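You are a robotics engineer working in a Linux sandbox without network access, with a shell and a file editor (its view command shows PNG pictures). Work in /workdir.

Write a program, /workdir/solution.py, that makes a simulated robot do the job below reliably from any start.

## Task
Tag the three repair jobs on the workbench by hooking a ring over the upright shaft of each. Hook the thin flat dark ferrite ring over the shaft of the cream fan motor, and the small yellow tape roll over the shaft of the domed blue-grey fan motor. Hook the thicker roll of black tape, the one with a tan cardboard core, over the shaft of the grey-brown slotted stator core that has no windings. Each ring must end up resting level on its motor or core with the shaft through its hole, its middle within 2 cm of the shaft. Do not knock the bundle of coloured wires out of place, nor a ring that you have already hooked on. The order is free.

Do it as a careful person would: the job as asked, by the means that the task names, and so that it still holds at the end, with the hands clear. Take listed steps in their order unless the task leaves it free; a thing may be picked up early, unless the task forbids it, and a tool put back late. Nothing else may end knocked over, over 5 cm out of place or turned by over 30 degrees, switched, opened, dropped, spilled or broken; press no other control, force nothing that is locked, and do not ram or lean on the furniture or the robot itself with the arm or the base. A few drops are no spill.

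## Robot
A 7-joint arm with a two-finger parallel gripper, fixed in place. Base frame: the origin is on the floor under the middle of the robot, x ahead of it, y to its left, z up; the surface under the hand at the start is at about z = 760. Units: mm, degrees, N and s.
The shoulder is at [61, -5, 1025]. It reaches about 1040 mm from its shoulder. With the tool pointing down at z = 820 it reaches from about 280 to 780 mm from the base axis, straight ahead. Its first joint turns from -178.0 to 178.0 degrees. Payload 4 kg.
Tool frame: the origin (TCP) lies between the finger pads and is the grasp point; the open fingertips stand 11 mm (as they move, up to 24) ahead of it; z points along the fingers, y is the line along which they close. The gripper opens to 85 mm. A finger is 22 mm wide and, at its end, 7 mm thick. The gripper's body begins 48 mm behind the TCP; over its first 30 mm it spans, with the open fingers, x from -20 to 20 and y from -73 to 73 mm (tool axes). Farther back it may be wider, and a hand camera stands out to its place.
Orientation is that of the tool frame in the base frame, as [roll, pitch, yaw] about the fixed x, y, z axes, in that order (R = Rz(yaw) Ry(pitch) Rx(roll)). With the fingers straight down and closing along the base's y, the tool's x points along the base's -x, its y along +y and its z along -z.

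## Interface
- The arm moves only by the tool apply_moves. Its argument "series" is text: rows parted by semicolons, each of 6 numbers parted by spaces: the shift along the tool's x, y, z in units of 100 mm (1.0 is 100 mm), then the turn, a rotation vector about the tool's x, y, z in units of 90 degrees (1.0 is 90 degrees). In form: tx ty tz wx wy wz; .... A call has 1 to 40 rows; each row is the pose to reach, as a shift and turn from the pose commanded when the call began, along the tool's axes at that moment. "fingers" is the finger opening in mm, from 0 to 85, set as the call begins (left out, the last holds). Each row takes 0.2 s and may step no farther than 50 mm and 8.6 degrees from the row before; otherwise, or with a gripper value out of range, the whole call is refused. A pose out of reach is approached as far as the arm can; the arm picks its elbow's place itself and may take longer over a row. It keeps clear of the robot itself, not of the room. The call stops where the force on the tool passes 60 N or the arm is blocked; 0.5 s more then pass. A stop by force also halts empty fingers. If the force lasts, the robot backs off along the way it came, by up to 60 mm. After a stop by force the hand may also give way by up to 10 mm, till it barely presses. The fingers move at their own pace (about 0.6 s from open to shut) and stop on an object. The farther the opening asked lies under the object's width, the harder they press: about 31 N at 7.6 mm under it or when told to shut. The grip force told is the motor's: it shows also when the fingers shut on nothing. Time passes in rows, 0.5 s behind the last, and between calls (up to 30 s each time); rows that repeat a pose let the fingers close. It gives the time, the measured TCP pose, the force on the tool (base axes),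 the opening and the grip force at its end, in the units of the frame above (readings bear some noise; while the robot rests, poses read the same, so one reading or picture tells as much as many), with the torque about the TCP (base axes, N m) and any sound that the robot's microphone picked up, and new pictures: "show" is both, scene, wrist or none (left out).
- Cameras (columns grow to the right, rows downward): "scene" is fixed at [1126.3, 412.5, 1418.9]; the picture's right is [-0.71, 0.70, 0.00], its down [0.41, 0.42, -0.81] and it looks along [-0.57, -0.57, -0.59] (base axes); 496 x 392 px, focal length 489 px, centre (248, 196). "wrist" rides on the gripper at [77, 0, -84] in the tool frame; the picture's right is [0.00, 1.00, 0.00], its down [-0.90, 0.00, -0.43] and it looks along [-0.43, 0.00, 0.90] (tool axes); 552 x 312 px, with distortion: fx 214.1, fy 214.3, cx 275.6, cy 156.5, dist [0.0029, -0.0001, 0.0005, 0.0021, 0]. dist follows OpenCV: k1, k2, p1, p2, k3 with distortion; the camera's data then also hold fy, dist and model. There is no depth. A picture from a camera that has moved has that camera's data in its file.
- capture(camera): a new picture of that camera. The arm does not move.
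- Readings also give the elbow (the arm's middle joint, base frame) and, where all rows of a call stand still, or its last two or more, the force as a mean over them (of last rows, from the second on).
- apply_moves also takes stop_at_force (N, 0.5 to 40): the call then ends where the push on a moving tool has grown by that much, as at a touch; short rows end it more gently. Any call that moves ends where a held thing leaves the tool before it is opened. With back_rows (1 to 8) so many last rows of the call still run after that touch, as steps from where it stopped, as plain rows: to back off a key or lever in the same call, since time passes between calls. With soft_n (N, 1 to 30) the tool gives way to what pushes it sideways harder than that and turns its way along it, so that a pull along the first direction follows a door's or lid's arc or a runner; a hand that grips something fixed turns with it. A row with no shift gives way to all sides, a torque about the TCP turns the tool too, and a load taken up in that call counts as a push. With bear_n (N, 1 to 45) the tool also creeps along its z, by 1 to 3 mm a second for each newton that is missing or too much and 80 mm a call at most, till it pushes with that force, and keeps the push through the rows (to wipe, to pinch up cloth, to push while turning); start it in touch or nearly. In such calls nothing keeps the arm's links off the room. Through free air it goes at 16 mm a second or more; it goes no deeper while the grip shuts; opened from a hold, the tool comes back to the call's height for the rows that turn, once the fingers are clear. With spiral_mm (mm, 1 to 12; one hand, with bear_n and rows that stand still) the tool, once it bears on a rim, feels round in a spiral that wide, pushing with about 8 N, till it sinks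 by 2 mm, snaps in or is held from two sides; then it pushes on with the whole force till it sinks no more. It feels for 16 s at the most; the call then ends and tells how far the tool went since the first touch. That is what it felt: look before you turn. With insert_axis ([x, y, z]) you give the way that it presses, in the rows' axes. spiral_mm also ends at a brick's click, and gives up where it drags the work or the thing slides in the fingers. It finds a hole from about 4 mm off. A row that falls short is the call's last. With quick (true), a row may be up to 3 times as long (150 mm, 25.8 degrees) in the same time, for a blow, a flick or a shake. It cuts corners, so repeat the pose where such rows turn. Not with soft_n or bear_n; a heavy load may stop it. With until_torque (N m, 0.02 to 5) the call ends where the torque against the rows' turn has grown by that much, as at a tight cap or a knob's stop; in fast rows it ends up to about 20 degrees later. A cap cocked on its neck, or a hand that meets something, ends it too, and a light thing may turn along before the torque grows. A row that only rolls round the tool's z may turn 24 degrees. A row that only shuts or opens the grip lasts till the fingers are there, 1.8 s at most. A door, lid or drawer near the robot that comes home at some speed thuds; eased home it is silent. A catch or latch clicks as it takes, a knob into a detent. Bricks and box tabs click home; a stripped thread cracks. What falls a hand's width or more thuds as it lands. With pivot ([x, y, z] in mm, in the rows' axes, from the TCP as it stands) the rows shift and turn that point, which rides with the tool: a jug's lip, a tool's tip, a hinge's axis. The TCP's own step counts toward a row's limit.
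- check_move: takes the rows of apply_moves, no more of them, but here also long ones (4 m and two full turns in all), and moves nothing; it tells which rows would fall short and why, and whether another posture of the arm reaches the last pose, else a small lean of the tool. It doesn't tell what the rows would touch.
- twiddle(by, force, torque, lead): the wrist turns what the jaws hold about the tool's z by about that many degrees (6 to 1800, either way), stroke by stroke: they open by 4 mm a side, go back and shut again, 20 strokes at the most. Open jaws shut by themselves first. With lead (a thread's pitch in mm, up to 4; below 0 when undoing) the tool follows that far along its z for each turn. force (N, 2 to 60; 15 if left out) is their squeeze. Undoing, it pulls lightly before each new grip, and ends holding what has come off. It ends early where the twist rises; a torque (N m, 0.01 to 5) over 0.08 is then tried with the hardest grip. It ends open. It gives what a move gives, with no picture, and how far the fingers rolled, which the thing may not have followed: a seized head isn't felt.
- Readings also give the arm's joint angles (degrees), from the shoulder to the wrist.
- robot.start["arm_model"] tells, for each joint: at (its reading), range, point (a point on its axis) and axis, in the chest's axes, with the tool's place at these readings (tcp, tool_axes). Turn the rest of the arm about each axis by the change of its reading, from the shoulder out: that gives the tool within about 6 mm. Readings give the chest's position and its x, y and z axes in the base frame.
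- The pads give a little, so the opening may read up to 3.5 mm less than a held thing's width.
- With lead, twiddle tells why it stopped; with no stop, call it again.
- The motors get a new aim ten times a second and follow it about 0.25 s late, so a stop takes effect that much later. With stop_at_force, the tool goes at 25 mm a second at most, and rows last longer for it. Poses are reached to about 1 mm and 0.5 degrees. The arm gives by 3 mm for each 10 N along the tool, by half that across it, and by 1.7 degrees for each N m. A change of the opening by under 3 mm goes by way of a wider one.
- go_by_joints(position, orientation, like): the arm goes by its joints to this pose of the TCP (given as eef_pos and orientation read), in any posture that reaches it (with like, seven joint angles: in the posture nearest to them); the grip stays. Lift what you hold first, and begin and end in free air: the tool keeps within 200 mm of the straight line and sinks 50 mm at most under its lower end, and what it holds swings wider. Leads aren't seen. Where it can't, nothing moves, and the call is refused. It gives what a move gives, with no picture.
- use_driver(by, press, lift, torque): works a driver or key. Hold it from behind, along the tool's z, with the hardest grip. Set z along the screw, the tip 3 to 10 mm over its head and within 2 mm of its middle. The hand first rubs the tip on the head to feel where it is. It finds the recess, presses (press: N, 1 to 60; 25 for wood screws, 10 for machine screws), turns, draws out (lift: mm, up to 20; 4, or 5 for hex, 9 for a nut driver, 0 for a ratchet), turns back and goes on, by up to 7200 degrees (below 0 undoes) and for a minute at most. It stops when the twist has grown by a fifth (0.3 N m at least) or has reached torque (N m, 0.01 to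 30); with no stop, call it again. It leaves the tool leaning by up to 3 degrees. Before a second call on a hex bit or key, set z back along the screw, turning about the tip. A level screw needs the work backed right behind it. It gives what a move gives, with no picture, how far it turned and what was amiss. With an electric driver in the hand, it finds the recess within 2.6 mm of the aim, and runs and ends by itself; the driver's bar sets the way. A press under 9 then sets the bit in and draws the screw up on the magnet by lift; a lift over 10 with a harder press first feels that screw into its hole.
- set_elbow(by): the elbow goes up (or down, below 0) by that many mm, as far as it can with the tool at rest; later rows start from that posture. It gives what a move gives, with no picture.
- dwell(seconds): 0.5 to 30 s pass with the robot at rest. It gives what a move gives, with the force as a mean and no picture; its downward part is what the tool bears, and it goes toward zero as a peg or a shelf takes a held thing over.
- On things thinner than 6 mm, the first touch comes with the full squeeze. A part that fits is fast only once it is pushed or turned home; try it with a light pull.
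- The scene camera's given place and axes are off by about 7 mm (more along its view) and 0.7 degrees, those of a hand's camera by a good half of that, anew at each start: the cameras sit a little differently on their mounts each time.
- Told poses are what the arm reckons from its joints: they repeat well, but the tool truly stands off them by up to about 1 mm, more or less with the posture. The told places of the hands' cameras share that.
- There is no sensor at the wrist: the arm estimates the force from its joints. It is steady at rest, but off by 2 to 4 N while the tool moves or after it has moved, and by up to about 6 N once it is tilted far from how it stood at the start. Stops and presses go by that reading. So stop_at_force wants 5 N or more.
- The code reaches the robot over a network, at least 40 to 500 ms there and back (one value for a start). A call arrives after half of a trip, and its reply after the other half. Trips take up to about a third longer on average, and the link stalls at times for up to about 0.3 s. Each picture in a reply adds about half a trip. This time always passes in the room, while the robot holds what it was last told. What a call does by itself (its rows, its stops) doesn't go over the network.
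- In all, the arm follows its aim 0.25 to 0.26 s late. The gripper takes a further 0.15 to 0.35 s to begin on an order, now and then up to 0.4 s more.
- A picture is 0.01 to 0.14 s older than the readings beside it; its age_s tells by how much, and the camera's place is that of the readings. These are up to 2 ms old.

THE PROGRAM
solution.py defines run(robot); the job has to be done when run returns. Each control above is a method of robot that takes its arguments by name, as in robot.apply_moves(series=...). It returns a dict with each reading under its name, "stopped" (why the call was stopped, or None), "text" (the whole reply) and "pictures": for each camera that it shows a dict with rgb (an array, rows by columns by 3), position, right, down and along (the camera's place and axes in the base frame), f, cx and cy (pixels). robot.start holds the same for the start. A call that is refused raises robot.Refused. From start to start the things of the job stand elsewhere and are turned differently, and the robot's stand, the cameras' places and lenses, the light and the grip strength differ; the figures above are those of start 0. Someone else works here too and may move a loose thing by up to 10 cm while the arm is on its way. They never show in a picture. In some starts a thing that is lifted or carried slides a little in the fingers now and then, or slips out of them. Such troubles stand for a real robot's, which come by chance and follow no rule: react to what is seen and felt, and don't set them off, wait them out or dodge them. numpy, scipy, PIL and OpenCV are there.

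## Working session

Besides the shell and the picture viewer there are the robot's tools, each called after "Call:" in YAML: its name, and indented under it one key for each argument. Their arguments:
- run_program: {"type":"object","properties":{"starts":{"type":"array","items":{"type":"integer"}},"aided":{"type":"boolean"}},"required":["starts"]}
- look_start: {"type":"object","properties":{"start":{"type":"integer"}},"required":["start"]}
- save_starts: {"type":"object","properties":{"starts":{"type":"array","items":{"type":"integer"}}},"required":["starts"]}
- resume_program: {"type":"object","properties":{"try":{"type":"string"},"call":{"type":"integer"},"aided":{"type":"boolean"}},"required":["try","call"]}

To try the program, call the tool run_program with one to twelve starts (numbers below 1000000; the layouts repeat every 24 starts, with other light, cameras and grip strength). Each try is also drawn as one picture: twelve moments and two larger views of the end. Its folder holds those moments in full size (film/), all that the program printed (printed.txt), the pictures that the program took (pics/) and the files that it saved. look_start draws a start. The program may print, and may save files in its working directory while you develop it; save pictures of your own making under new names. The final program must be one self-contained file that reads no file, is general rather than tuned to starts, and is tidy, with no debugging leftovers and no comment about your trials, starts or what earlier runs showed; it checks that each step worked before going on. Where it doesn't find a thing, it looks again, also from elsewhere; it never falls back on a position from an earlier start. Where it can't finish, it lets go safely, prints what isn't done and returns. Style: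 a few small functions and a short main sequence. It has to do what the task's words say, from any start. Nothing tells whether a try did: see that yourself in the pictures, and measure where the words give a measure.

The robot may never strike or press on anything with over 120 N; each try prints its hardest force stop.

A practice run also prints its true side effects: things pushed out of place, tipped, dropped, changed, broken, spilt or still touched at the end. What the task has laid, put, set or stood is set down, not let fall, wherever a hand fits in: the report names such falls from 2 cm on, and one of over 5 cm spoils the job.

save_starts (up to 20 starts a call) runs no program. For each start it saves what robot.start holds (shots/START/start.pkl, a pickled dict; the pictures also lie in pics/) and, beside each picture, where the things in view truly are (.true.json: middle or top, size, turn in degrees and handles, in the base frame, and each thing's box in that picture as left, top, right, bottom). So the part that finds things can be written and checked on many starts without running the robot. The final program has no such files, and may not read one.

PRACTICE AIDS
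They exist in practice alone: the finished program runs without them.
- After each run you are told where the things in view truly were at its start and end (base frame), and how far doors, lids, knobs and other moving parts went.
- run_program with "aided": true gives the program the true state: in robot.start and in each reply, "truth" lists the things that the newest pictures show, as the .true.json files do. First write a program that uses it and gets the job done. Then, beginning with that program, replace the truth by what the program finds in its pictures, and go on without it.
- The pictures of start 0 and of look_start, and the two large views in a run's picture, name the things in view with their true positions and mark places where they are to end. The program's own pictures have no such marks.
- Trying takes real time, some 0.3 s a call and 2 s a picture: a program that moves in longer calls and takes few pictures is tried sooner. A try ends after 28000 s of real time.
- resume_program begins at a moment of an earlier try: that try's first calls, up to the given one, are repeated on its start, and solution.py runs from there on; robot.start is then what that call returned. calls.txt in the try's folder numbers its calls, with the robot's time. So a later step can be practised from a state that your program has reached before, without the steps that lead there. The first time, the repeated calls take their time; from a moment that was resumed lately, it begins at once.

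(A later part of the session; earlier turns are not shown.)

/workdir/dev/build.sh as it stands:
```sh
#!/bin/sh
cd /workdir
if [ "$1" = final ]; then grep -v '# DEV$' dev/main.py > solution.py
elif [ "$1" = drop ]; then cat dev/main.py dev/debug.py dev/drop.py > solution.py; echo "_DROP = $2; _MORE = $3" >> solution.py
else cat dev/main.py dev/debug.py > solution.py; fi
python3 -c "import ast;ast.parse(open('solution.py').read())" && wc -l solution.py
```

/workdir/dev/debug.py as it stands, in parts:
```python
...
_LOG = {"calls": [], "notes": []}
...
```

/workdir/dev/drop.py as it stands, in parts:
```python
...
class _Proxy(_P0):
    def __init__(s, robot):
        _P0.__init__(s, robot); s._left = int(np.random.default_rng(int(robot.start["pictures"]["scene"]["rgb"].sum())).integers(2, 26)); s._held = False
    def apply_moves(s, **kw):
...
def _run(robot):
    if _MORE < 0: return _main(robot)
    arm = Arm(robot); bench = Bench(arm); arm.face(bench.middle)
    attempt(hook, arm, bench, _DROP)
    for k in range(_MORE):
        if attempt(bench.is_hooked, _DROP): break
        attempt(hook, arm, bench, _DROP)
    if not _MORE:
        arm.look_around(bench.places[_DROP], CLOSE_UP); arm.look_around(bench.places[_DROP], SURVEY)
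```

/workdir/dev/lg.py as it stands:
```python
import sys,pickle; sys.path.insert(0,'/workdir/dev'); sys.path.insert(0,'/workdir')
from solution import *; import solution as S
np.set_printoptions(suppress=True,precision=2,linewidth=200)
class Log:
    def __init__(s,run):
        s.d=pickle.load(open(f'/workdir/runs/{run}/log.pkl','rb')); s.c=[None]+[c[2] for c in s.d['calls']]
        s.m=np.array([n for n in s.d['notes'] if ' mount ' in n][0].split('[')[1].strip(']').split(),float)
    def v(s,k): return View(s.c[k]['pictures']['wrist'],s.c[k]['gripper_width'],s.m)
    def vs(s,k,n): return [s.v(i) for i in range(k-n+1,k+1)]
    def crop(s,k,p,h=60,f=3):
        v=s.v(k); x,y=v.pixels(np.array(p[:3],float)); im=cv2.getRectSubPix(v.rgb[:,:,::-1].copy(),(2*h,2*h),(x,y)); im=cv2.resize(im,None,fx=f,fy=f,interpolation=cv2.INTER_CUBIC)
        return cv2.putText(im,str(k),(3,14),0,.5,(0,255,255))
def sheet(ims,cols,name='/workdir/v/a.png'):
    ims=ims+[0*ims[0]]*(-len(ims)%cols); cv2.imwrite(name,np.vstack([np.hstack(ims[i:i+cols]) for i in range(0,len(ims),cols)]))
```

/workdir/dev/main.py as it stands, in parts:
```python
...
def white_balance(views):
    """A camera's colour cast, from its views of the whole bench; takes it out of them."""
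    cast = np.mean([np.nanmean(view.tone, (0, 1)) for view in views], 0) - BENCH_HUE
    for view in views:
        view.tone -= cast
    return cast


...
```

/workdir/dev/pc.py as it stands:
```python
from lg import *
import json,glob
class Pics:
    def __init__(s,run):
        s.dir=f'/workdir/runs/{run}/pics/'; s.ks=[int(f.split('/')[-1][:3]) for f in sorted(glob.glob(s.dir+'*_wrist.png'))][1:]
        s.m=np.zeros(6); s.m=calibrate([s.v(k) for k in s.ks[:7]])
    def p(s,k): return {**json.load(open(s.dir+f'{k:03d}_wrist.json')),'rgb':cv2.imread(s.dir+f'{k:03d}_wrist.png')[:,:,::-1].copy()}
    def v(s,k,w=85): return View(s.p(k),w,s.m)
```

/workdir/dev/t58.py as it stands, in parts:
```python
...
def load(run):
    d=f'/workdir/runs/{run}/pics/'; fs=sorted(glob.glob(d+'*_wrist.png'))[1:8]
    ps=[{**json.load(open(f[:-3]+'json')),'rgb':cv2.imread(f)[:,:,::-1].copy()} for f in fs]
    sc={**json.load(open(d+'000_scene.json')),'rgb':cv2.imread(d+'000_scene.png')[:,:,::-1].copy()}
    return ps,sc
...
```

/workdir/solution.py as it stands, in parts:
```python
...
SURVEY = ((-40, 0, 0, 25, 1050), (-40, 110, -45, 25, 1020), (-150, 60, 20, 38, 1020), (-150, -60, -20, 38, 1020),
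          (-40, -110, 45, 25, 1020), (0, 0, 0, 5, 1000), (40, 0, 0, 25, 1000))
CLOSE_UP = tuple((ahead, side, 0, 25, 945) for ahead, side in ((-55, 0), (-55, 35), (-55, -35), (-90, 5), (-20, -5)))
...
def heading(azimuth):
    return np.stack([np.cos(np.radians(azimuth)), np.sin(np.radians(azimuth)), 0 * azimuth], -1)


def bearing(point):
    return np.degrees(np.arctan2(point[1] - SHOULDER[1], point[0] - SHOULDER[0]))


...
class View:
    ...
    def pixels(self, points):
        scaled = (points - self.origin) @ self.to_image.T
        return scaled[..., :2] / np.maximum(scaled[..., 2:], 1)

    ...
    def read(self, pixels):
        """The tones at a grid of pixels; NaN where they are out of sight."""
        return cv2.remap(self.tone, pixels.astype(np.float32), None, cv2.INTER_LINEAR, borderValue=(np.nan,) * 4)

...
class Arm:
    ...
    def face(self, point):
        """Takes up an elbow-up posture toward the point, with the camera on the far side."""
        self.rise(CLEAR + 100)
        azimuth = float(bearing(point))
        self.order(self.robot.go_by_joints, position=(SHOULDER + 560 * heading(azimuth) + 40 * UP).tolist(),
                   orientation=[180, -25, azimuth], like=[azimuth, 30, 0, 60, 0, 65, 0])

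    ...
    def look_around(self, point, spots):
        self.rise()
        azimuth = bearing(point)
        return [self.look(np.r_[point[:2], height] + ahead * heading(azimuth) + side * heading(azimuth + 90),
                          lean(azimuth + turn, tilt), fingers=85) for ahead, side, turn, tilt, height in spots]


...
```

```bash
cd /workdir; python3 - <<'E'
p='dev/drop.py'; s=open(p).read()
s=s.replace(".integers(2, 26))",".integers(5, 13))")
s=s.replace('''        arm.look_around(bench.places[_DROP], CLOSE_UP); arm.look_around(bench.places[_DROP], SURVEY)''','''        arm.face(bench.middle)
        arm.look_around(bench.middle - 30 * heading(bearing(bench.middle)), SURVEY)
        seen = [t for c in _LOG["calls"][-7:] for t in (c[2].get("truth") or []) if "yellow tape" in str(t)]
        if seen:
            print(seen[-1]); arm.look_around(np.array(seen[-1]["centre"]), CLOSE_UP)
        else: print("no truth", str(_LOG["calls"][-1][2].get("truth"))[:300])''')
open(p,'w').write(s)
E
sh dev/build.sh drop YELLOW 0; tail -18 solution.py; python3 - <<'E'
import pickle,glob
for f in sorted(glob.glob('/workdir/runs/00*/log.pkl'))[:40]:
    d=pickle.load(open(f,'rb'))
    t=d['start'].get('truth') if isinstance(d,dict) and 'start' in d else None
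    if t: print(f,type(t),str(t)[:400]); break
E
```

```text
851 solution.py
        s._held = abs(rep["gripper_width"] - 2 * _DROP.radius + 1) < 4 and rep["grip_force"] > 8
        return rep
_main = _run
def _run(robot):
    if _MORE < 0: return _main(robot)
    arm = Arm(robot); bench = Bench(arm); arm.face(bench.middle)
    attempt(hook, arm, bench, _DROP)
    for k in range(_MORE):
        if attempt(bench.is_hooked, _DROP): break
        attempt(hook, arm, bench, _DROP)
    if not _MORE:
        arm.face(bench.middle)
        arm.look_around(bench.middle - 30 * heading(bearing(bench.middle)), SURVEY)
        seen = [t for c in _LOG["calls"][-7:] for t in (c[2].get("truth") or []) if "yellow tape" in str(t)]
        if seen:
            print(seen[-1]); arm.look_around(np.array(seen[-1]["centre"]), CLOSE_UP)
        else: print("no truth", str(_LOG["calls"][-1][2].get("truth"))[:300])
_DROP = YELLOW; _MORE = 0
```

```bash
cd /workdir; python3 - <<'E'
p='dev/drop.py'; s=open(p).read()
s=s.replace('''for t in (c[2].get("truth") or []) if''','''for t in _things(c[2].get("truth")) if''')
s=s.replace("_main = _run\n",'''def _things(t):
    if isinstance(t, dict): return [t] if "name" in t else [x for v in t.values() for x in _things(v)]
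    return [x for v in t for x in _things(v)] if isinstance(t, (list, tuple)) else []
_main = _run
''')
open(p,'w').write(s)
E
sh dev/build.sh drop YELLOW 0
```

```text
854 solution.py
```

Call:
run_program:
  starts: [0,1,2,3,4,5,6,7,9,11]
  aided: true

```text
start 0: the program ran to its end; ended at 110 s after 42 calls; force stops 0; side effects: tape roll tipped; tape roll on the floor; tape roll was dropped, not set down; picture: runs/027_start0/film.png
truly, at the start (base frame, mm): ferrite ring middle [805.0, 40.0, 767.0], turned 90.0 degrees; cream fan motor middle [828.0, -247.0, 809.0], turned 90.0 degrees; yellow tape roll middle [910.0, -14.0, 788.0], turned 90.0 degrees; grey fan motor middle [802.0, -81.0, 809.0], turned 90.0 degrees; insulating tape middle [650.0, -87.0, 773.0], turned 18.0 degrees; bare stator core middle [640.0, 100.0, 830.0], turned 90.0 degrees; lead wire bundle middle [848.0, -162.0, 816.0], turned 18.0 degrees; grey motor cover middle [653.0, -245.0, 778.0], turned 90.0 degrees
truly, at the end (base frame, mm): ferrite ring middle [805.0, 40.0, 767.0], turned 90.0 degrees; cream fan motor middle [828.0, -247.0, 809.0], turned 90.0 degrees; grey fan motor middle [802.0, -81.0, 809.0], turned 90.0 degrees; insulating tape middle [650.0, -87.0, 773.0], turned 18.0 degrees; bare stator core middle [640.0, 100.0, 830.0], turned 90.0 degrees; lead wire bundle middle [848.0, -162.0, 816.0], turned 18.0 degrees; grey motor shaft middle [810.0, -96.0, 870.0], turned to 0.2 degrees (shut 0.0, open 360.0); green long-nose pliers middle [912.0, 5.0, 767.0], turned 169.0 degrees; grey oilstone middle [902.0, -28.0, 766.0], turned 175.0 degrees; green long-nose pliers handle middle [915.0, 18.0, 765.0], turned to -0.0 degrees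 (shut 2.0, open -22.0); steel punch middle [906.0, -58.0, 765.0], turned 168.0 degrees; curved glass sleeve middle [949.0, -58.0, 768.0]; paper press lever middle [994.0, -100.0, 813.0], turned to -0.0 degrees (shut 0.0, open 31.0); tiny rubber foot middle [934.0, 70.0, 764.0], turned 90.0 degrees; slot paper middle [946.0, 51.0, 760.0], turned 128.0 degrees; brass screw middle [941.0, 76.0, 762.0], turned 119.0 degrees
truly, parts that move: grey motor shaft turns from 0 (shut) to 360 (open) degrees: 0.1 at the start, 0.1 to 0.2 on the way, 0.2 at the end; cream motor shaft turns from 0 (shut) to 360 (open) degrees: -0 at the start, -0 to -0 on the way, -0 at the end; green long-nose pliers handle turns from 2 (shut) to -22 (open) degrees: -0 at the start, -0 to -0 on the way, -0 at the end; paper press lever turns from 0 (shut) to 31 (open) degrees: -0 at the start, -0 to -0 on the way, -0 at the end
Setback: the held thing left the tool
{'name': 'yellow tape roll', 'centre': [1851.0, 4.0, 22.0], 'size': [43.0, 43.0, 30.0], 'yaw': -17.0, 'tilt': 90, 'foot_top_z': [-7.0, 50.0]}

start 1: the program ran to its end; ended at 109 s after 42 calls; force stops 0; side effects: tape roll tipped; tape roll was dropped, not set down; picture: runs/027_start1/film.png
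truly, at the start (base frame, mm): ferrite ring middle [755.0, -109.0, 767.0], turned 90.0 degrees; cream fan motor middle [778.0, -397.0, 809.0], turned 90.0 degrees; yellow tape roll middle [860.0, -164.0, 788.0], turned 90.0 degrees; grey fan motor middle [752.0, -231.0, 809.0], turned 90.0 degrees; insulating tape middle [548.0, -262.0, 772.0], turned 71.0 degrees; bare stator core middle [590.0, -50.0, 830.0], turned 90.0 degrees; lead wire bundle middle [798.0, -312.0, 816.0], turned 18.0 degrees; clear light bulb middle [520.0, 345.0, 871.0], turned 90.0 degrees; test board switch middle [521.0, 245.0, 816.0], turned to -0.0 degrees (shut 0.0, open 44.0); blue screw tray middle [505.0, 135.0, 771.0], turned 90.0 degrees; wooden stator holder middle [630.0, 135.0, 785.0], turned 90.0 degrees; wooden stator holder middle [590.0, -50.0, 788.0], turned 90.0 degrees
truly, at the end (base frame, mm): ferrite ring middle [755.0, -109.0, 767.0], turned 90.0 degrees; cream fan motor middle [778.0, -397.0, 809.0], turned 90.0 degrees; yellow tape roll middle [872.0, -225.0, 786.0], turned -99.0 degrees; grey fan motor middle [752.0, -231.0, 809.0], turned 90.0 degrees; insulating tape middle [548.0, -262.0, 772.0], turned 71.0 degrees; bare stator core middle [590.0, -50.0, 830.0], turned 90.0 degrees; lead wire bundle middle [798.0, -312.0, 816.0], turned 18.0 degrees; grey motor shaft middle [760.0, -246.0, 870.0], turned to 0.2 degrees (shut 0.0, open 360.0); paper press lever middle [944.0, -250.0, 813.0], turned to -0.0 degrees (shut 0.0, open 31.0); slot paper press middle [910.0, -257.0, 793.0], turned 90.0 degrees; steel punch middle [856.0, -208.0, 765.0], turned 168.0 degrees; curved glass sleeve middle [890.0, -225.0, 766.0]; grey oilstone middle [852.0, -178.0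, 766.0], turned 175.0 degrees; insulating film offcut middle [830.0, -261.0, 760.0], turned 90.0 degrees; green long-nose pliers middle [862.0, -145.0, 767.0], turned 169.0 degrees; slot paper middle [924.0, -189.0, 761.0], turned 78.0 degrees
truly, parts that move: test board switch turns from 0 (shut) to 44 (open) degrees: -0 at the start, -0 to -0 on the way, -0 at the end; grey motor shaft turns from 0 (shut) to 360 (open) degrees: 0.1 at the start, 0.1 to 0.2 on the way, 0.2 at the end; cream motor shaft turns from 0 (shut) to 360 (open) degrees: -0 at the start, -0 to -0 on the way, -0 at the end; green long-nose pliers handle turns from 2 (shut) to -22 (open) degrees: -0 at the start, -0 to -0 on the way, 0 at the end; paper press lever turns from 0 (shut) to 31 (open) degrees: -0 at the start, -0 to -0 on the way, -0 at the end
Setback: the held thing left the tool
{'name': 'yellow tape roll', 'centre': [872.0, -225.0, 786.0], 'size': [43.0, 43.0, 30.0], 'yaw': -99.0, 'tilt': 95, 'foot_top_z': [756.0, 816.0]}

start 2: the program ran to its end; ended at 111 s after 42 calls; force stops 0; side effects: tape roll was dropped, not set down; picture: runs/027_start2/film.png
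truly, at the start (base frame, mm): ferrite ring middle [755.0, -109.0, 767.0], turned 90.0 degrees; cream fan motor middle [778.0, -397.0, 809.0], turned 90.0 degrees; yellow tape roll middle [860.0, -164.0, 788.0], turned 90.0 degrees; grey fan motor middle [752.0, -231.0, 809.0], turned 90.0 degrees; insulating tape middle [595.0, -169.0, 773.0], turned 98.0 degrees; bare stator core middle [590.0, -50.0, 830.0], turned 90.0 degrees; lead wire bundle middle [798.0, -312.0, 816.0], turned 18.0 degrees; clear light bulb middle [520.0, 345.0, 871.0], turned 90.0 degrees; test board switch middle [521.0, 245.0, 816.0], turned to -0.0 degrees (shut 0.0, open 44.0); blue screw tray middle [505.0, 135.0, 771.0], turned 90.0 degrees
truly, at the end (base frame, mm): ferrite ring middle [755.0, -109.0, 767.0], turned 90.0 degrees; cream fan motor middle [778.0, -397.0, 809.0], turned 90.0 degrees; yellow tape roll middle [842.0, -163.0, 788.0], turned 83.0 degrees; grey fan motor middle [752.0, -231.0, 809.0], turned 90.0 degrees; insulating tape middle [595.0, -169.0, 773.0], turned 98.0 degrees; bare stator core middle [590.0, -50.0, 830.0], turned 90.0 degrees; lead wire bundle middle [798.0, -312.0, 816.0], turned 18.0 degrees; grey motor shaft middle [760.0, -246.0, 870.0], turned to 0.1 degrees (shut 0.0, open 360.0); green long-nose pliers middle [862.0, -145.0, 767.0], turned 169.0 degrees; grey oilstone middle [852.0, -178.0, 766.0], turned 175.0 degrees; green long-nose pliers handle middle [865.0, -132.0, 765.0], turned to -0.0 degrees (shut 2.0, open -22.0); steel punch middle [856.0, -208.0, 765.0], turned 168.0 degrees; curved glass sleeve middle [899.0, -208.0, 768.0]; paper press lever middle [944.0, -250.0, 813.0], turned to -0.0 degrees (shut 0.0, open 31.0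); paper scrap middle [869.0, -235.0, 760.0], turned 40.0 degrees; slot paper press middle [910.0, -257.0, 793.0], turned 90.0 degrees
truly, parts that move: test board switch turns from 0 (shut) to 44 (open) degrees: -0 at the start, -0 to -0 on the way, -0 at the end; grey motor shaft turns from 0 (shut) to 360 (open) degrees: 0.1 at the start, 0.1 to 0.1 on the way, 0.1 at the end; cream motor shaft turns from 0 (shut) to 360 (open) degrees: -0 at the start, -0 to -0 on the way, -0 at the end; green long-nose pliers handle turns from 2 (shut) to -22 (open) degrees: -0 at the start, -0 to -0 on the way, -0 at the end; paper press lever turns from 0 (shut) to 31 (open) degrees: -0 at the start, -0 to -0 on the way, -0 at the end
Setback: the held thing left the tool
{'name': 'yellow tape roll', 'centre': [842.0, -163.0, 788.0], 'size': [43.0, 43.0, 30.0], 'yaw': 83.0, 'tilt': 3, 'foot_top_z': [772.0, 804.0]}

start 3: the program ran to its end; ended at 109 s after 42 calls; force stops 0; side effects: tape roll was dropped, not set down; picture: runs/027_start3/film.png
truly, at the start (base frame, mm): ferrite ring middle [755.0, 291.0, 767.0], turned 90.0 degrees; cream fan motor middle [778.0, 3.0, 809.0], turned 90.0 degrees; yellow tape roll middle [860.0, 236.0, 788.0], turned 90.0 degrees; grey fan motor middle [752.0, 169.0, 809.0], turned 90.0 degrees; insulating tape middle [611.0, 167.0, 773.0], turned 102.0 degrees; bare stator core middle [590.0, 350.0, 830.0], turned 90.0 degrees; lead wire bundle middle [798.0, 88.0, 816.0], turned 18.0 degrees; green motor cover middle [575.0, -125.0, 778.0], turned 90.0 degrees; grey motor cover middle [603.0, 5.0, 778.0], turned 90.0 degrees; white polybag middle [679.0, -150.0, 771.0], its own corners [[738.0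, -182.0, 763.0], [724.0, -85.0, 773.0], [611.0, -100.0, 773.0], [637.0, -220.0, 768.0]], 78% lying open; cream motor shaft middle [778.0, 3.0, 868.0], turned to -0.0 degrees (shut 0.0, open 360.0)
truly, at the end (base frame, mm): ferrite ring middle [755.0, 291.0, 767.0], turned 90.0 degrees; cream fan motor middle [778.0, 3.0, 809.0], turned 90.0 degrees; yellow tape roll middle [860.0, 175.0, 781.0], turned 64.0 degrees; grey fan motor middle [752.0, 169.0, 809.0], turned 90.0 degrees; insulating tape middle [611.0, 167.0, 773.0], turned 102.0 degrees; bare stator core middle [590.0, 350.0, 830.0], turned 90.0 degrees; lead wire bundle middle [798.0, 88.0, 816.0], turned 18.0 degrees; grey motor shaft middle [760.0, 154.0, 870.0], turned to 0.2 degrees (shut 0.0, open 360.0); paper press lever middle [944.0, 150.0, 813.0], turned to -0.0 degrees (shut 0.0, open 31.0); slot paper press middle [910.0, 143.0, 793.0], turned 90.0 degrees; steel punch middle [856.0, 192.0, 765.0], turned 168.0 degrees; paper scrap middle [869.0, 165.0, 760.0], turned 40.0 degrees; curved glass sleeve middle [898.0, 192.0, 768.0]; insulating film offcut middle [830.0, 139.0, 760.0], turned 90.0 degrees; grey oilstone middle [852.0, 222.0, 766.0], turned 175.0 degrees; green long-nose pliers middle [862.0, 255.0, 767.0], turned 169.0 degrees
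truly, parts that move: cream motor shaft turns from 0 (shut) to 360 (open) degrees: -0 at the start, -0 to -0 on the way, -0 at the end; grey motor shaft turns from 0 (shut) to 360 (open) degrees: 0.1 at the start, 0.1 to 0.2 on the way, 0.2 at the end; green long-nose pliers handle turns from 2 (shut) to -22 (open) degrees: -0 at the start, -0 to -0 on the way, -0 at the end; paper press lever turns from 0 (shut) to 31 (open) degrees: -0 at the start, -0 to -0 on the way, -0 at the end
Setback: the held thing left the tool
{'name': 'yellow tape roll', 'centre': [860.0, 175.0, 781.0], 'size': [43.0, 43.0, 30.0], 'yaw': 64.0, 'tilt': 15, 'foot_top_z': [759.0, 802.0]}

start 4: the program ran to its end; ended at 118 s after 43 calls; force stops 0; side effects: tape roll was dropped, not set down; picture: runs/027_start4/film.png
truly, at the start (base frame, mm): ferrite ring middle [805.0, 41.0, 767.0], turned 90.0 degrees; cream fan motor middle [828.0, -247.0, 809.0], turned 90.0 degrees; yellow tape roll middle [910.0, -14.0, 788.0], turned 90.0 degrees; grey fan motor middle [802.0, -81.0, 809.0], turned 90.0 degrees; insulating tape middle [607.0, -125.0, 772.0], turned 75.0 degrees; bare stator core middle [640.0, 100.0, 830.0], turned 90.0 degrees; lead wire bundle middle [848.0, -162.0, 816.0], turned 18.0 degrees; test board switch middle [571.0, 395.0, 816.0], turned to -0.0 degrees (shut 0.0, open 44.0); clear light bulb middle [570.0, 495.0, 871.0], turned 90.0 degrees; blue screw tray middle [555.0, 285.0, 771.0], turned 90.0 degrees; wooden stator holder middle [680.0, 285.0, 785.0], turned 90.0 degrees; wooden stator holder middle [640.0, 100.0, 788.0], turned 90.0 degrees
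truly, at the end (base frame, mm): ferrite ring middle [805.0, 41.0, 767.0], turned 90.0 degrees; cream fan motor middle [828.0, -247.0, 809.0], turned 90.0 degrees; yellow tape roll middle [897.0, -17.0, 788.0], turned 91.0 degrees; grey fan motor middle [802.0, -81.0, 809.0], turned 90.0 degrees; insulating tape middle [607.0, -125.0, 772.0], turned 75.0 degrees; bare stator core middle [640.0, 100.0, 830.0], turned 90.0 degrees; lead wire bundle middle [848.0, -162.0, 816.0], turned 18.0 degrees; grey motor shaft middle [810.0, -96.0, 870.0], turned to 0.1 degrees (shut 0.0, open 360.0); grey oilstone middle [902.0, -28.0, 766.0], turned 175.0 degrees; green long-nose pliers middle [912.0, 5.0, 767.0], turned 169.0 degrees; steel punch middle [906.0, -58.0, 765.0], turned 168.0 degrees; green long-nose pliers handle middle [915.0, 18.0, 765.0], turned to -0.0 degrees (shut 2.0, open -22.0); paper press lever middle [994.0, -100.0, 813.0], turned to -0.0 degrees (shut 0.0, open 31.0); curved glass sleeve middle [949.0, -58.0, 768.0]; paper scrap middle [919.0, -85.0, 760.0], turned 40.0 degrees; slot paper press middle [960.0, -107.0, 793.0], turned 90.0 degrees
truly, parts that move: test board switch turns from 0 (shut) to 44 (open) degrees: -0 at the start, -0 to -0 on the way, -0 at the end; grey motor shaft turns from 0 (shut) to 360 (open) degrees: 0.1 at the start, 0.1 to 0.1 on the way, 0.1 at the end; cream motor shaft turns from 0 (shut) to 360 (open) degrees: -0 at the start, -0 to -0 on the way, -0 at the end; green long-nose pliers handle turns from 2 (shut) to -22 (open) degrees: -0 at the start, -0 to -0 on the way, -0 at the end; paper press lever turns from 0 (shut) to 31 (open) degrees: -0 at the start, -0 to -0 on the way, -0 at the end
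Setback: the held thing left the tool
{'name': 'yellow tape roll', 'centre': [897.0, -17.0, 788.0], 'size': [43.0, 43.0, 30.0], 'yaw': 91.0, 'tilt': 2, 'foot_top_z': [772.0, 804.0]}

start 5: the program ran to its end; ended at 111 s after 43 calls; force stops 0; side effects: tape roll tipped; tape roll was dropped, not set down; picture: runs/027_start5/film.png
truly, at the start (base frame, mm): ferrite ring middle [755.0, 291.0, 767.0], turned 90.0 degrees; cream fan motor middle [778.0, 3.0, 809.0], turned 90.0 degrees; yellow tape roll middle [860.0, 236.0, 788.0], turned 90.0 degrees; grey fan motor middle [752.0, 169.0, 809.0], turned 90.0 degrees; insulating tape middle [600.0, 234.0, 773.0], turned 98.0 degrees; bare stator core middle [590.0, 350.0, 830.0], turned 90.0 degrees; lead wire bundle middle [798.0, 88.0, 816.0], turned 18.0 degrees; wooden stator holder middle [590.0, 350.0, 788.0], turned 90.0 degrees; grey motor cover middle [603.0, 5.0, 778.0], turned 90.0 degrees; grey motor shaft middle [760.0, 154.0, 870.0], turned to 0.1 degrees (shut 0.0, open 360.0); cardboard sheet middle [661.0, 73.0, 762.0], turned 90.0 degrees; blue screw tray middle [505.0, 535.0, 771.0], turned 90.0 degrees
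truly, at the end (base frame, mm): ferrite ring middle [755.0, 291.0, 767.0], turned 90.0 degrees; cream fan motor middle [778.0, 3.0, 809.0], turned 90.0 degrees; yellow tape roll middle [843.0, 241.0, 793.0], turned 123.0 degrees; grey fan motor middle [752.0, 169.0, 809.0], turned 90.0 degrees; insulating tape middle [600.0, 234.0, 773.0], turned 98.0 degrees; bare stator core middle [590.0, 350.0, 830.0], turned 90.0 degrees; lead wire bundle middle [798.0, 88.0, 816.0], turned 18.0 degrees; grey motor shaft middle [760.0, 154.0, 870.0], turned to 0.1 degrees (shut 0.0, open 360.0); grey oilstone middle [852.0, 222.0, 766.0], turned 175.0 degrees; green long-nose pliers middle [862.0, 255.0, 767.0], turned 169.0 degrees; steel punch middle [856.0, 192.0, 765.0], turned 168.0 degrees; green long-nose pliers handle middle [864.0, 268.0, 765.0], turned to -0.0 degrees (shut 2.0, open -22.0); curved glass sleeve middle [898.0, 192.0, 768.0]; paper press lever middle [944.0, 150.0, 813.0], turned to -0.0 degrees (shut 0.0, open 31.0); paper scrap middle [869.0, 165.0, 760.0], turned 40.0 degrees; slot paper press middle [909.0, 143.0, 793.0], turned 90.0 degrees
truly, parts that move: grey motor shaft turns from 0 (shut) to 360 (open) degrees: 0.1 at the start, 0.1 to 0.1 on the way, 0.1 at the end; cream motor shaft turns from 0 (shut) to 360 (open) degrees: -0 at the start, -0 to -0 on the way, -0 at the end; green long-nose pliers handle turns from 2 (shut) to -22 (open) degrees: -0 at the start, -0 to -0 on the way, -0 at the end; paper press lever turns from 0 (shut) to 31 (open) degrees: -0 at the start, -0 to -0 on the way, -0 at the end
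Setback: the held thing left the tool
{'name': 'yellow tape roll', 'centre': [843.0, 241.0, 793.0], 'size': [43.0, 43.0, 30.0], 'yaw': 123.0, 'tilt': 90, 'foot_top_z': [767.0, 820.0]}

start 6: the program ran to its end; ended at 109 s after 42 calls; force stops 0; side effects: tape roll was dropped, not set down; picture: runs/027_start6/film.png
truly, at the start (base frame, mm): ferrite ring middle [805.0, 41.0, 767.0], turned 90.0 degrees; cream fan motor middle [828.0, -247.0, 809.0], turned 90.0 degrees; yellow tape roll middle [910.0, -14.0, 788.0], turned 90.0 degrees; grey fan motor middle [802.0, -81.0, 809.0], turned 90.0 degrees; insulating tape middle [619.0, -27.0, 772.0], turned -173.0 degrees; bare stator core middle [640.0, 100.0, 830.0], turned 90.0 degrees; lead wire bundle middle [848.0, -162.0, 816.0], turned 18.0 degrees; wooden stator holder middle [640.0, 100.0, 788.0], turned 90.0 degrees; grey motor shaft middle [810.0, -96.0, 870.0], turned to 0.1 degrees (shut 0.0, open 360.0); blue screw tray middle [555.0, 285.0, 771.0], turned 90.0 degrees; grey motor cover middle [653.0, -245.0, 778.0], turned 90.0 degrees
truly, at the end (base frame, mm): ferrite ring middle [805.0, 41.0, 767.0], turned 90.0 degrees; cream fan motor middle [828.0, -247.0, 809.0], turned 90.0 degrees; yellow tape roll middle [889.0, -14.0, 788.0], turned 90.0 degrees; grey fan motor middle [802.0, -81.0, 809.0], turned 90.0 degrees; insulating tape middle [619.0, -27.0, 772.0], turned -173.0 degrees; bare stator core middle [640.0, 100.0, 830.0], turned 90.0 degrees; lead wire bundle middle [848.0, -162.0, 816.0], turned 18.0 degrees; grey motor shaft middle [810.0, -96.0, 870.0], turned to 0.1 degrees (shut 0.0, open 360.0); grey oilstone middle [902.0, -28.0, 766.0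], turned 175.0 degrees; green long-nose pliers middle [912.0, 5.0, 767.0], turned 169.0 degrees; steel punch middle [906.0, -58.0, 765.0], turned 168.0 degrees; green long-nose pliers handle middle [915.0, 18.0, 765.0], turned to 0.0 degrees (shut 2.0, open -22.0); curved glass sleeve middle [949.0, -58.0, 768.0]; paper press lever middle [994.0, -100.0, 813.0], turned to -0.0 degrees (shut 0.0, open 31.0); paper scrap middle [919.0, -85.0, 760.0], turned 40.0 degrees; slot paper press middle [960.0, -107.0, 793.0], turned 90.0 degrees
truly, parts that move: grey motor shaft turns from 0 (shut) to 360 (open) degrees: 0.1 at the start, 0.1 to 0.1 on the way, 0.1 at the end; cream motor shaft turns from 0 (shut) to 360 (open) degrees: -0 at the start, -0 to -0 on the way, -0 at the end; green long-nose pliers handle turns from 2 (shut) to -22 (open) degrees: -0 at the start, -0 to -0 on the way, 0 at the end; fan stand spindle turns from 0 (shut) to 360 (open) degrees: -0 at the start, -0 to -0 on the way, -0 at the end; paper press lever turns from 0 (shut) to 31 (open) degrees: -0 at the start, -0 to -0 on the way, -0 at the end
Setback: the held thing left the tool
{'name': 'yellow tape roll', 'centre': [889.0, -14.0, 788.0], 'size': [43.0, 43.0, 30.0], 'yaw': 90.0, 'tilt': 3, 'foot_top_z': [772.0, 804.0]}

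start 7: the program ran to its end; ended at 108 s after 43 calls; force stops 0; side effects: tape roll was dropped, not set down; picture: runs/027_start7/film.png
truly, at the start (base frame, mm): ferrite ring middle [755.0, 291.0, 767.0], turned 90.0 degrees; cream fan motor middle [778.0, 3.0, 809.0], turned 90.0 degrees; yellow tape roll middle [860.0, 236.0, 788.0], turned 90.0 degrees; grey fan motor middle [752.0, 169.0, 809.0], turned 90.0 degrees; insulating tape middle [588.0, 247.0, 772.0], turned -99.0 degrees; bare stator core middle [590.0, 350.0, 830.0], turned 90.0 degrees; lead wire bundle middle [798.0, 88.0, 816.0], turned 18.0 degrees
truly, at the end (base frame, mm): ferrite ring middle [755.0, 291.0, 767.0], turned 90.0 degrees; cream fan motor middle [778.0, 3.0, 809.0], turned 90.0 degrees; yellow tape roll middle [857.0, 235.0, 788.0], turned 82.0 degrees; grey fan motor middle [752.0, 169.0, 809.0], turned 90.0 degrees; insulating tape middle [588.0, 247.0, 772.0], turned -99.0 degrees; bare stator core middle [590.0, 350.0, 830.0], turned 90.0 degrees; lead wire bundle middle [798.0, 88.0, 816.0], turned 18.0 degrees; grey motor shaft middle [760.0, 154.0, 870.0], turned to 0.1 degrees (shut 0.0, open 360.0); grey oilstone middle [852.0, 222.0, 766.0], turned 175.0 degrees; green long-nose pliers middle [862.0, 255.0, 767.0], turned 169.0 degrees; paper press lever middle [944.0, 150.0, 813.0], turned to -0.0 degrees (shut 0.0, open 31.0); steel punch middle [856.0, 192.0, 765.0], turned 168.0 degrees; green long-nose pliers handle middle [864.0, 268.0, 765.0], turned to -0.0 degrees (shut 2.0, open -22.0); curved glass sleeve middle [898.0, 192.0, 768.0]; slot paper press middle [909.0, 143.0, 793.0], turned 90.0 degrees; paper scrap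 middle [869.0, 165.0, 760.0], turned 40.0 degrees
truly, parts that move: grey motor shaft turns from 0 (shut) to 360 (open) degrees: 0.1 at the start, 0.1 to 0.1 on the way, 0.1 at the end; cream motor shaft turns from 0 (shut) to 360 (open) degrees: -0 at the start, -0 to -0 on the way, -0 at the end; green long-nose pliers handle turns from 2 (shut) to -22 (open) degrees: -0 at the start, -0 to -0 on the way, -0 at the end; paper press lever turns from 0 (shut) to 31 (open) degrees: -0 at the start, -0 to -0 on the way, -0 at the end
Setback: the held thing left the tool
{'name': 'yellow tape roll', 'centre': [857.0, 235.0, 788.0], 'size': [43.0, 43.0, 30.0], 'yaw': 82.0, 'tilt': 2, 'foot_top_z': [772.0, 803.0]}

start 9: the program ran to its end; ended at 110 s after 43 calls; force stops 0; side effects: tape roll tipped; tape roll was dropped, not set down; picture: runs/027_start9/film.png
truly, at the start (base frame, mm): ferrite ring middle [755.0, 291.0, 767.0], turned 90.0 degrees; cream fan motor middle [778.0, 3.0, 809.0], turned 90.0 degrees; yellow tape roll middle [860.0, 236.0, 788.0], turned 90.0 degrees; grey fan motor middle [752.0, 169.0, 809.0], turned 90.0 degrees; insulating tape middle [590.0, 238.0, 772.0], turned 66.0 degrees; bare stator core middle [590.0, 350.0, 830.0], turned 90.0 degrees; lead wire bundle middle [798.0, 88.0, 816.0], turned 18.0 degrees; green motor cover middle [575.0, -125.0, 778.0], turned 90.0 degrees; white polybag middle [679.0, -150.0, 771.0], its own corners [[738.0, -182.0, 763.0], [724.0, -85.0, 773.0], [611.0, -100.0, 773.0], [637.0, -220.0, 768.0]], 78% lying open; grey motor cover middle [603.0, 5.0, 778.0], turned 90.0 degrees; cotton rag middle [718.0, -468.0, 761.0], its own corners [[834.0, -565.0,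 762.0], [809.0, -351.0, 761.0], [610.0, -372.0, 761.0], [635.0, -588.0, 761.0]], 100% lying open
truly, at the end (base frame, mm): ferrite ring middle [755.0, 291.0, 767.0], turned 90.0 degrees; cream fan motor middle [778.0, 3.0, 809.0], turned 90.0 degrees; yellow tape roll middle [935.0, 204.0, 782.0], turned -103.0 degrees; grey fan motor middle [752.0, 169.0, 809.0], turned 90.0 degrees; insulating tape middle [590.0, 238.0, 772.0], turned 66.0 degrees; bare stator core middle [590.0, 350.0, 830.0], turned 90.0 degrees; lead wire bundle middle [798.0, 88.0, 816.0], turned 18.0 degrees; grey motor shaft middle [760.0, 154.0, 870.0], turned to 0.1 degrees (shut 0.0, open 360.0); paper press lever middle [944.0, 150.0, 813.0], turned to -0.0 degrees (shut 0.0, open 31.0); slot paper press middle [909.0, 143.0, 793.0], turned 90.0 degrees; curved glass sleeve middle [898.0, 192.0, 768.0]; steel punch middle [856.0, 192.0, 765.0], turned 168.0 degrees; grey oilstone middle [852.0, 222.0, 766.0], turned 175.0 degrees; paper scrap middle [869.0, 165.0, 760.0], turned 40.0 degrees; green long-nose pliers middle [862.0, 255.0, 767.0], turned 169.0 degrees; slot paper middle [916.0, 218.0, 760.0], turned 51.0 degrees
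truly, parts that move: grey motor shaft turns from 0 (shut) to 360 (open) degrees: 0.1 at the start, 0.1 to 0.1 on the way, 0.1 at the end; cream motor shaft turns from 0 (shut) to 360 (open) degrees: -0 at the start, -0 to -0 on the way, -0 at the end; green long-nose pliers handle turns from 2 (shut) to -22 (open) degrees: -0 at the start, -0 to -0 on the way, -0 at the end; paper press lever turns from 0 (shut) to 31 (open) degrees: -0 at the start, -0 to -0 on the way, -0 at the end
Setback: the held thing left the tool
{'name': 'yellow tape roll', 'centre': [935.0, 204.0, 782.0], 'size': [43.0, 43.0, 30.0], 'yaw': -103.0, 'tilt': 91, 'foot_top_z': [753.0, 810.0]}

start 11: the program ran to its end; ended at 119 s after 42 calls; force stops 0; side effects: tape roll was dropped, not set down; picture: runs/027_start11/film.png
truly, at the start (base frame, mm): ferrite ring middle [755.0, -109.0, 767.0], turned 90.0 degrees; cream fan motor middle [778.0, -397.0, 809.0], turned 90.0 degrees; yellow tape roll middle [860.0, -164.0, 788.0], turned 90.0 degrees; grey fan motor middle [752.0, -231.0, 809.0], turned 90.0 degrees; insulating tape middle [588.0, -247.0, 773.0], turned 132.0 degrees; bare stator core middle [590.0, -50.0, 830.0], turned 90.0 degrees; lead wire bundle middle [798.0, -312.0, 816.0], turned 18.0 degrees; grey motor cover middle [603.0, -395.0, 778.0], turned 90.0 degrees; green motor cover middle [575.0, -525.0, 778.0], turned 90.0 degrees
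truly, at the end (base frame, mm): ferrite ring middle [755.0, -109.0, 767.0], turned 90.0 degrees; cream fan motor middle [778.0, -397.0, 809.0], turned 90.0 degrees; yellow tape roll middle [834.0, -164.0, 788.0], turned 79.0 degrees; grey fan motor middle [752.0, -231.0, 809.0], turned 90.0 degrees; insulating tape middle [588.0, -247.0, 773.0], turned 132.0 degrees; bare stator core middle [590.0, -50.0, 830.0], turned 90.0 degrees; lead wire bundle middle [798.0, -312.0, 816.0], turned 18.0 degrees; grey motor shaft middle [760.0, -246.0, 870.0], turned to 0.1 degrees (shut 0.0, open 360.0); green long-nose pliers middle [862.0, -145.0, 767.0], turned 169.0 degrees; grey oilstone middle [852.0, -178.0, 766.0], turned 175.0 degrees; green long-nose pliers handle middle [865.0, -132.0, 765.0], turned to 0.0 degrees (shut 2.0, open -22.0); steel punch middle [856.0, -208.0, 765.0], turned 168.0 degrees; curved glass sleeve middle [899.0, -208.0, 768.0]; paper press lever middle [944.0, -250.0, 813.0], turned to -0.0 degrees (shut 0.0, open 31.0); paper scrap middle [869.0, -235.0, 760.0], turned 40.0 degrees; insulating film offcut middle [830.0, -261.0, 760.0], turned 90.0 degrees
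truly, parts that move: grey motor shaft turns from 0 (shut) to 360 (open) degrees: 0.1 at the start, 0.1 to 0.1 on the way, 0.1 at the end; cream motor shaft turns from 0 (shut) to 360 (open) degrees: -0 at the start, -0 to -0 on the way, -0 at the end; green long-nose pliers handle turns from 2 (shut) to -22 (open) degrees: -0 at the start, -0 to -0 on the way, 0 at the end; paper press lever turns from 0 (shut) to 31 (open) degrees: -0 at the start, -0 to -0 on the way, -0 at the end
Setback: the held thing left the tool
{'name': 'yellow tape roll', 'centre': [834.0, -164.0, 788.0], 'size': [43.0, 43.0, 30.0], 'yaw': 79.0, 'tilt': 3, 'foot_top_z': [772.0, 804.0]}
```

```bash
cd /workdir; cp dev/final_v17.py solution.py; cd dev; cat > t63.py <<'E'
from pc import *
ims=[]
for run,c in (('027_start1',(872,-225,786)),('027_start5',(843,241,793)),('027_start9',(935,204,782))):
    L=Log(run); n=len(L.c)-1
    ks=[k for k in range(n-6,n+1) if L.c[k].get('pictures')][-5:]
    ims+=[L.crop(k,c,65,2) for k in ks]
P=Pics('026_start72')
for k in (84,85,86,88,89):
    v=P.v(k); x,y=v.pixels(np.array([964,-39,782.])); im=cv2.getRectSubPix(v.rgb[:,:,::-1].copy(),(130,130),(x,y)); ims.append(cv2.resize(im,None,fx=2,fy=2,interpolation=cv2.INTER_CUBIC))
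sheet(ims,5)
E
python3 t63.py; grep -l "_DROP = YELLOW; " ../runs/*/solution.py | cut -d/ -f3 | tr '\n' ' '
```

```text
013_start24 013_start25 013_start27 013_start29 013_start30 013_start31 013_start32 013_start33 014_start30 014_start31 014_start33 014_start34 027_start0 027_start1 027_start11 027_start2 027_start3 027_start4 027_start5 027_start6 027_start7 027_start9 
```

View /workdir/v/a.png

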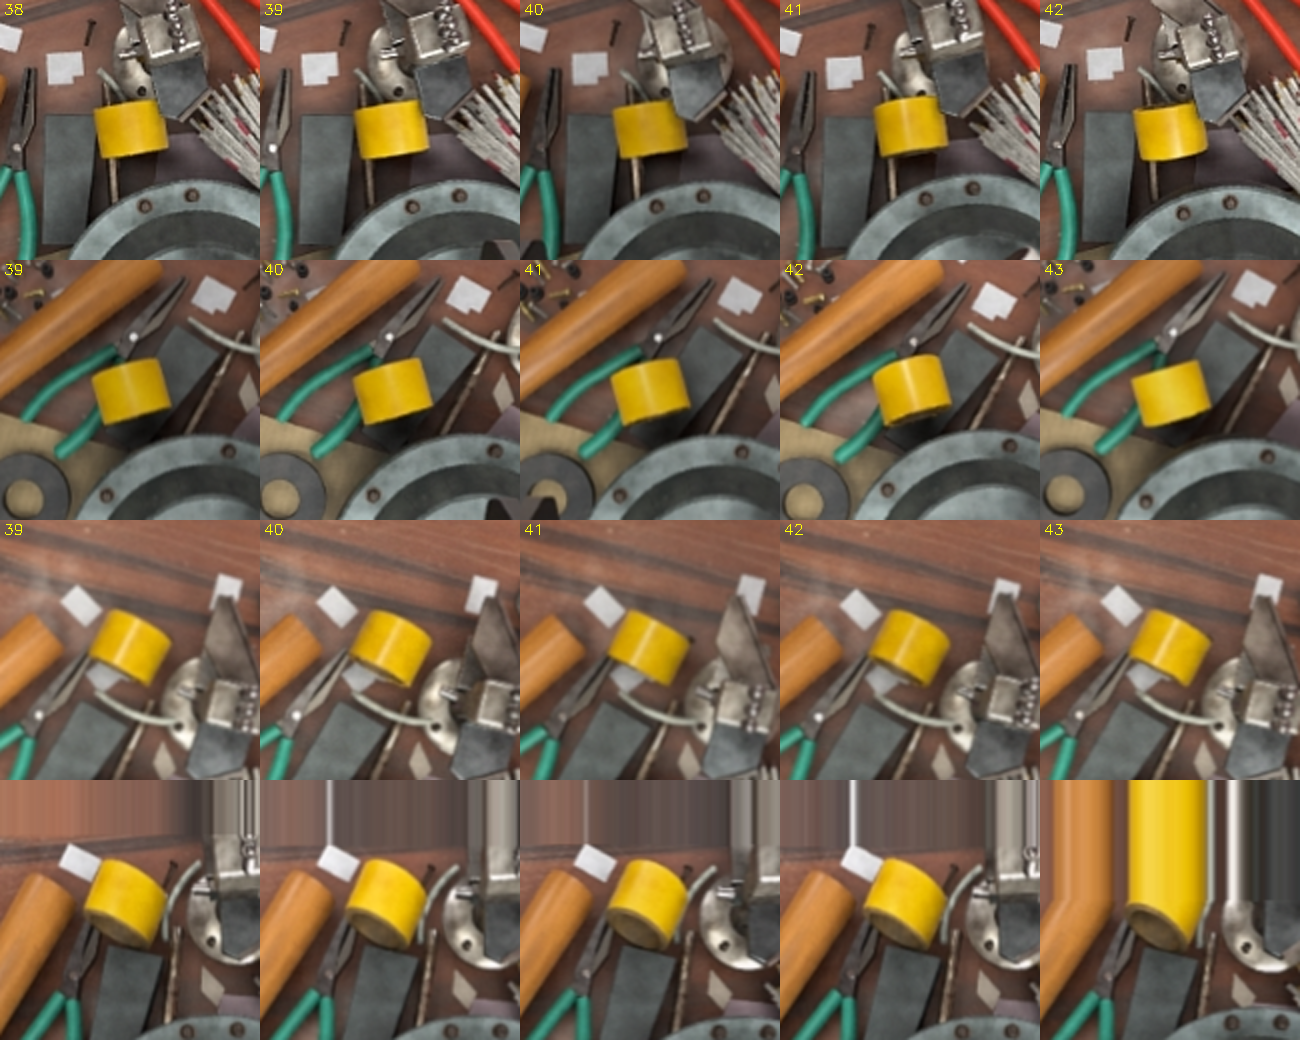

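```bash
cd /workdir/dev; cat > tip.py <<'E'
from pc import *
from scipy.optimize import minimize
import time
def yellowness(tone):
    red, green, blue = np.moveaxis(np.nan_to_num(tone), -1, 0)
    return (green - blue > 0.6) & (abs(red - green - 0.17) < 0.11)
E
cat > t64.py <<'E'
from tip import *
ims=[]
for run,c in (('027_start1',(872,-225,786)),('027_start5',(843,241,793)),('027_start9',(935,204,782))):
    L=Log(run); n=len(L.c)-1
    ks=[k for k in range(n-13,n+1) if L.c[k].get('pictures')][-12:]
    sv=[L.v(k) for k in ks[:7]]; cast=white_balance(sv); print(cast)
    v=L.v(ks[7]); v.tone-=cast
    x,y=v.pixels(np.array(c,float)).round().astype(int); t=v.tone[y-10:y+11,x-15:x+16].reshape(-1,3)
    for q in (t[:,1],t[:,0]-t[:,1],t[:,1]-t[:,2]): print(np.percentile(q,[0,5,25,50,75,95,100]))
    for w in (sv[0],v):
        im=w.rgb[:,:,::-1].copy(); im[yellowness(w.tone)]=(255,0,255); ims.append(im)
sheet(ims,2)
import pickle; print(pickle.load(open('/workdir/shots/0/start.pkl','rb'))['arm_model'])
E
python3 t64.py
```

```text
[ 0.01 -0.   -0.  ]
[-0.14  0.17  0.31  0.4   0.44  0.47  0.53]
[0.04 0.18 0.2  0.21 0.22 0.24 0.25]
[0.2  1.05 1.24 1.61 1.93 2.16 2.22]
[ 0. -0.  0.]
[-0.27  0.31  0.42  0.48  0.52  0.56  0.58]
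[0.03 0.16 0.18 0.19 0.21 0.22 0.24]
[0.6  1.02 1.33 1.79 2.01 2.13 2.16]
[ 0.01  0.   -0.01]
[-0.33  0.21  0.44  0.5   0.55  0.64  0.67]
[-0.01  0.15  0.2   0.21  0.22  0.25  0.29]
[0.01 0.5  1.01 1.77 2.12 2.23 2.26]
{'at': [15.77, 9.45, 44.27, 85.91, -6.61, 87.28, -151.59], 'range': [[-175.0, 175.0], [-126.0, 126.0], [-175.0, 175.0], [2.0, 145.0], [-175.0, 175.0], [-117.0, 117.0], [-175.0, 175.0]], 'point': [[60.0, 0.0, -128.4], [61.5, -5.2, 0.0], [96.4, -1.9, 207.5], [132.7, 13.1, 414.3], [318.8, -80.4, 403.8], [411.9, -130.6, 398.9], [412.1, -130.5, 231.4]], 'axis': [[0.0, 0.0, 1.0], [-0.2718, 0.9624, 0.0], [-0.158, -0.0446, -0.9864], [0.468, 0.8763, -0.1146], [-0.8786, 0.4753, 0.0468], [0.4759, 0.8795, 0.0003], [-0.0007, 0.0, 1.0]], 'slides': [False, False, False, False, False, False, False], 'tcp': [412.2, -130.5, 89.4], 'tool_axes': [[-1.0, 0.0001, -0.0007], [0.0001, 1.0, 0.0], [0.0007, 0.0, -1.0]]}
```

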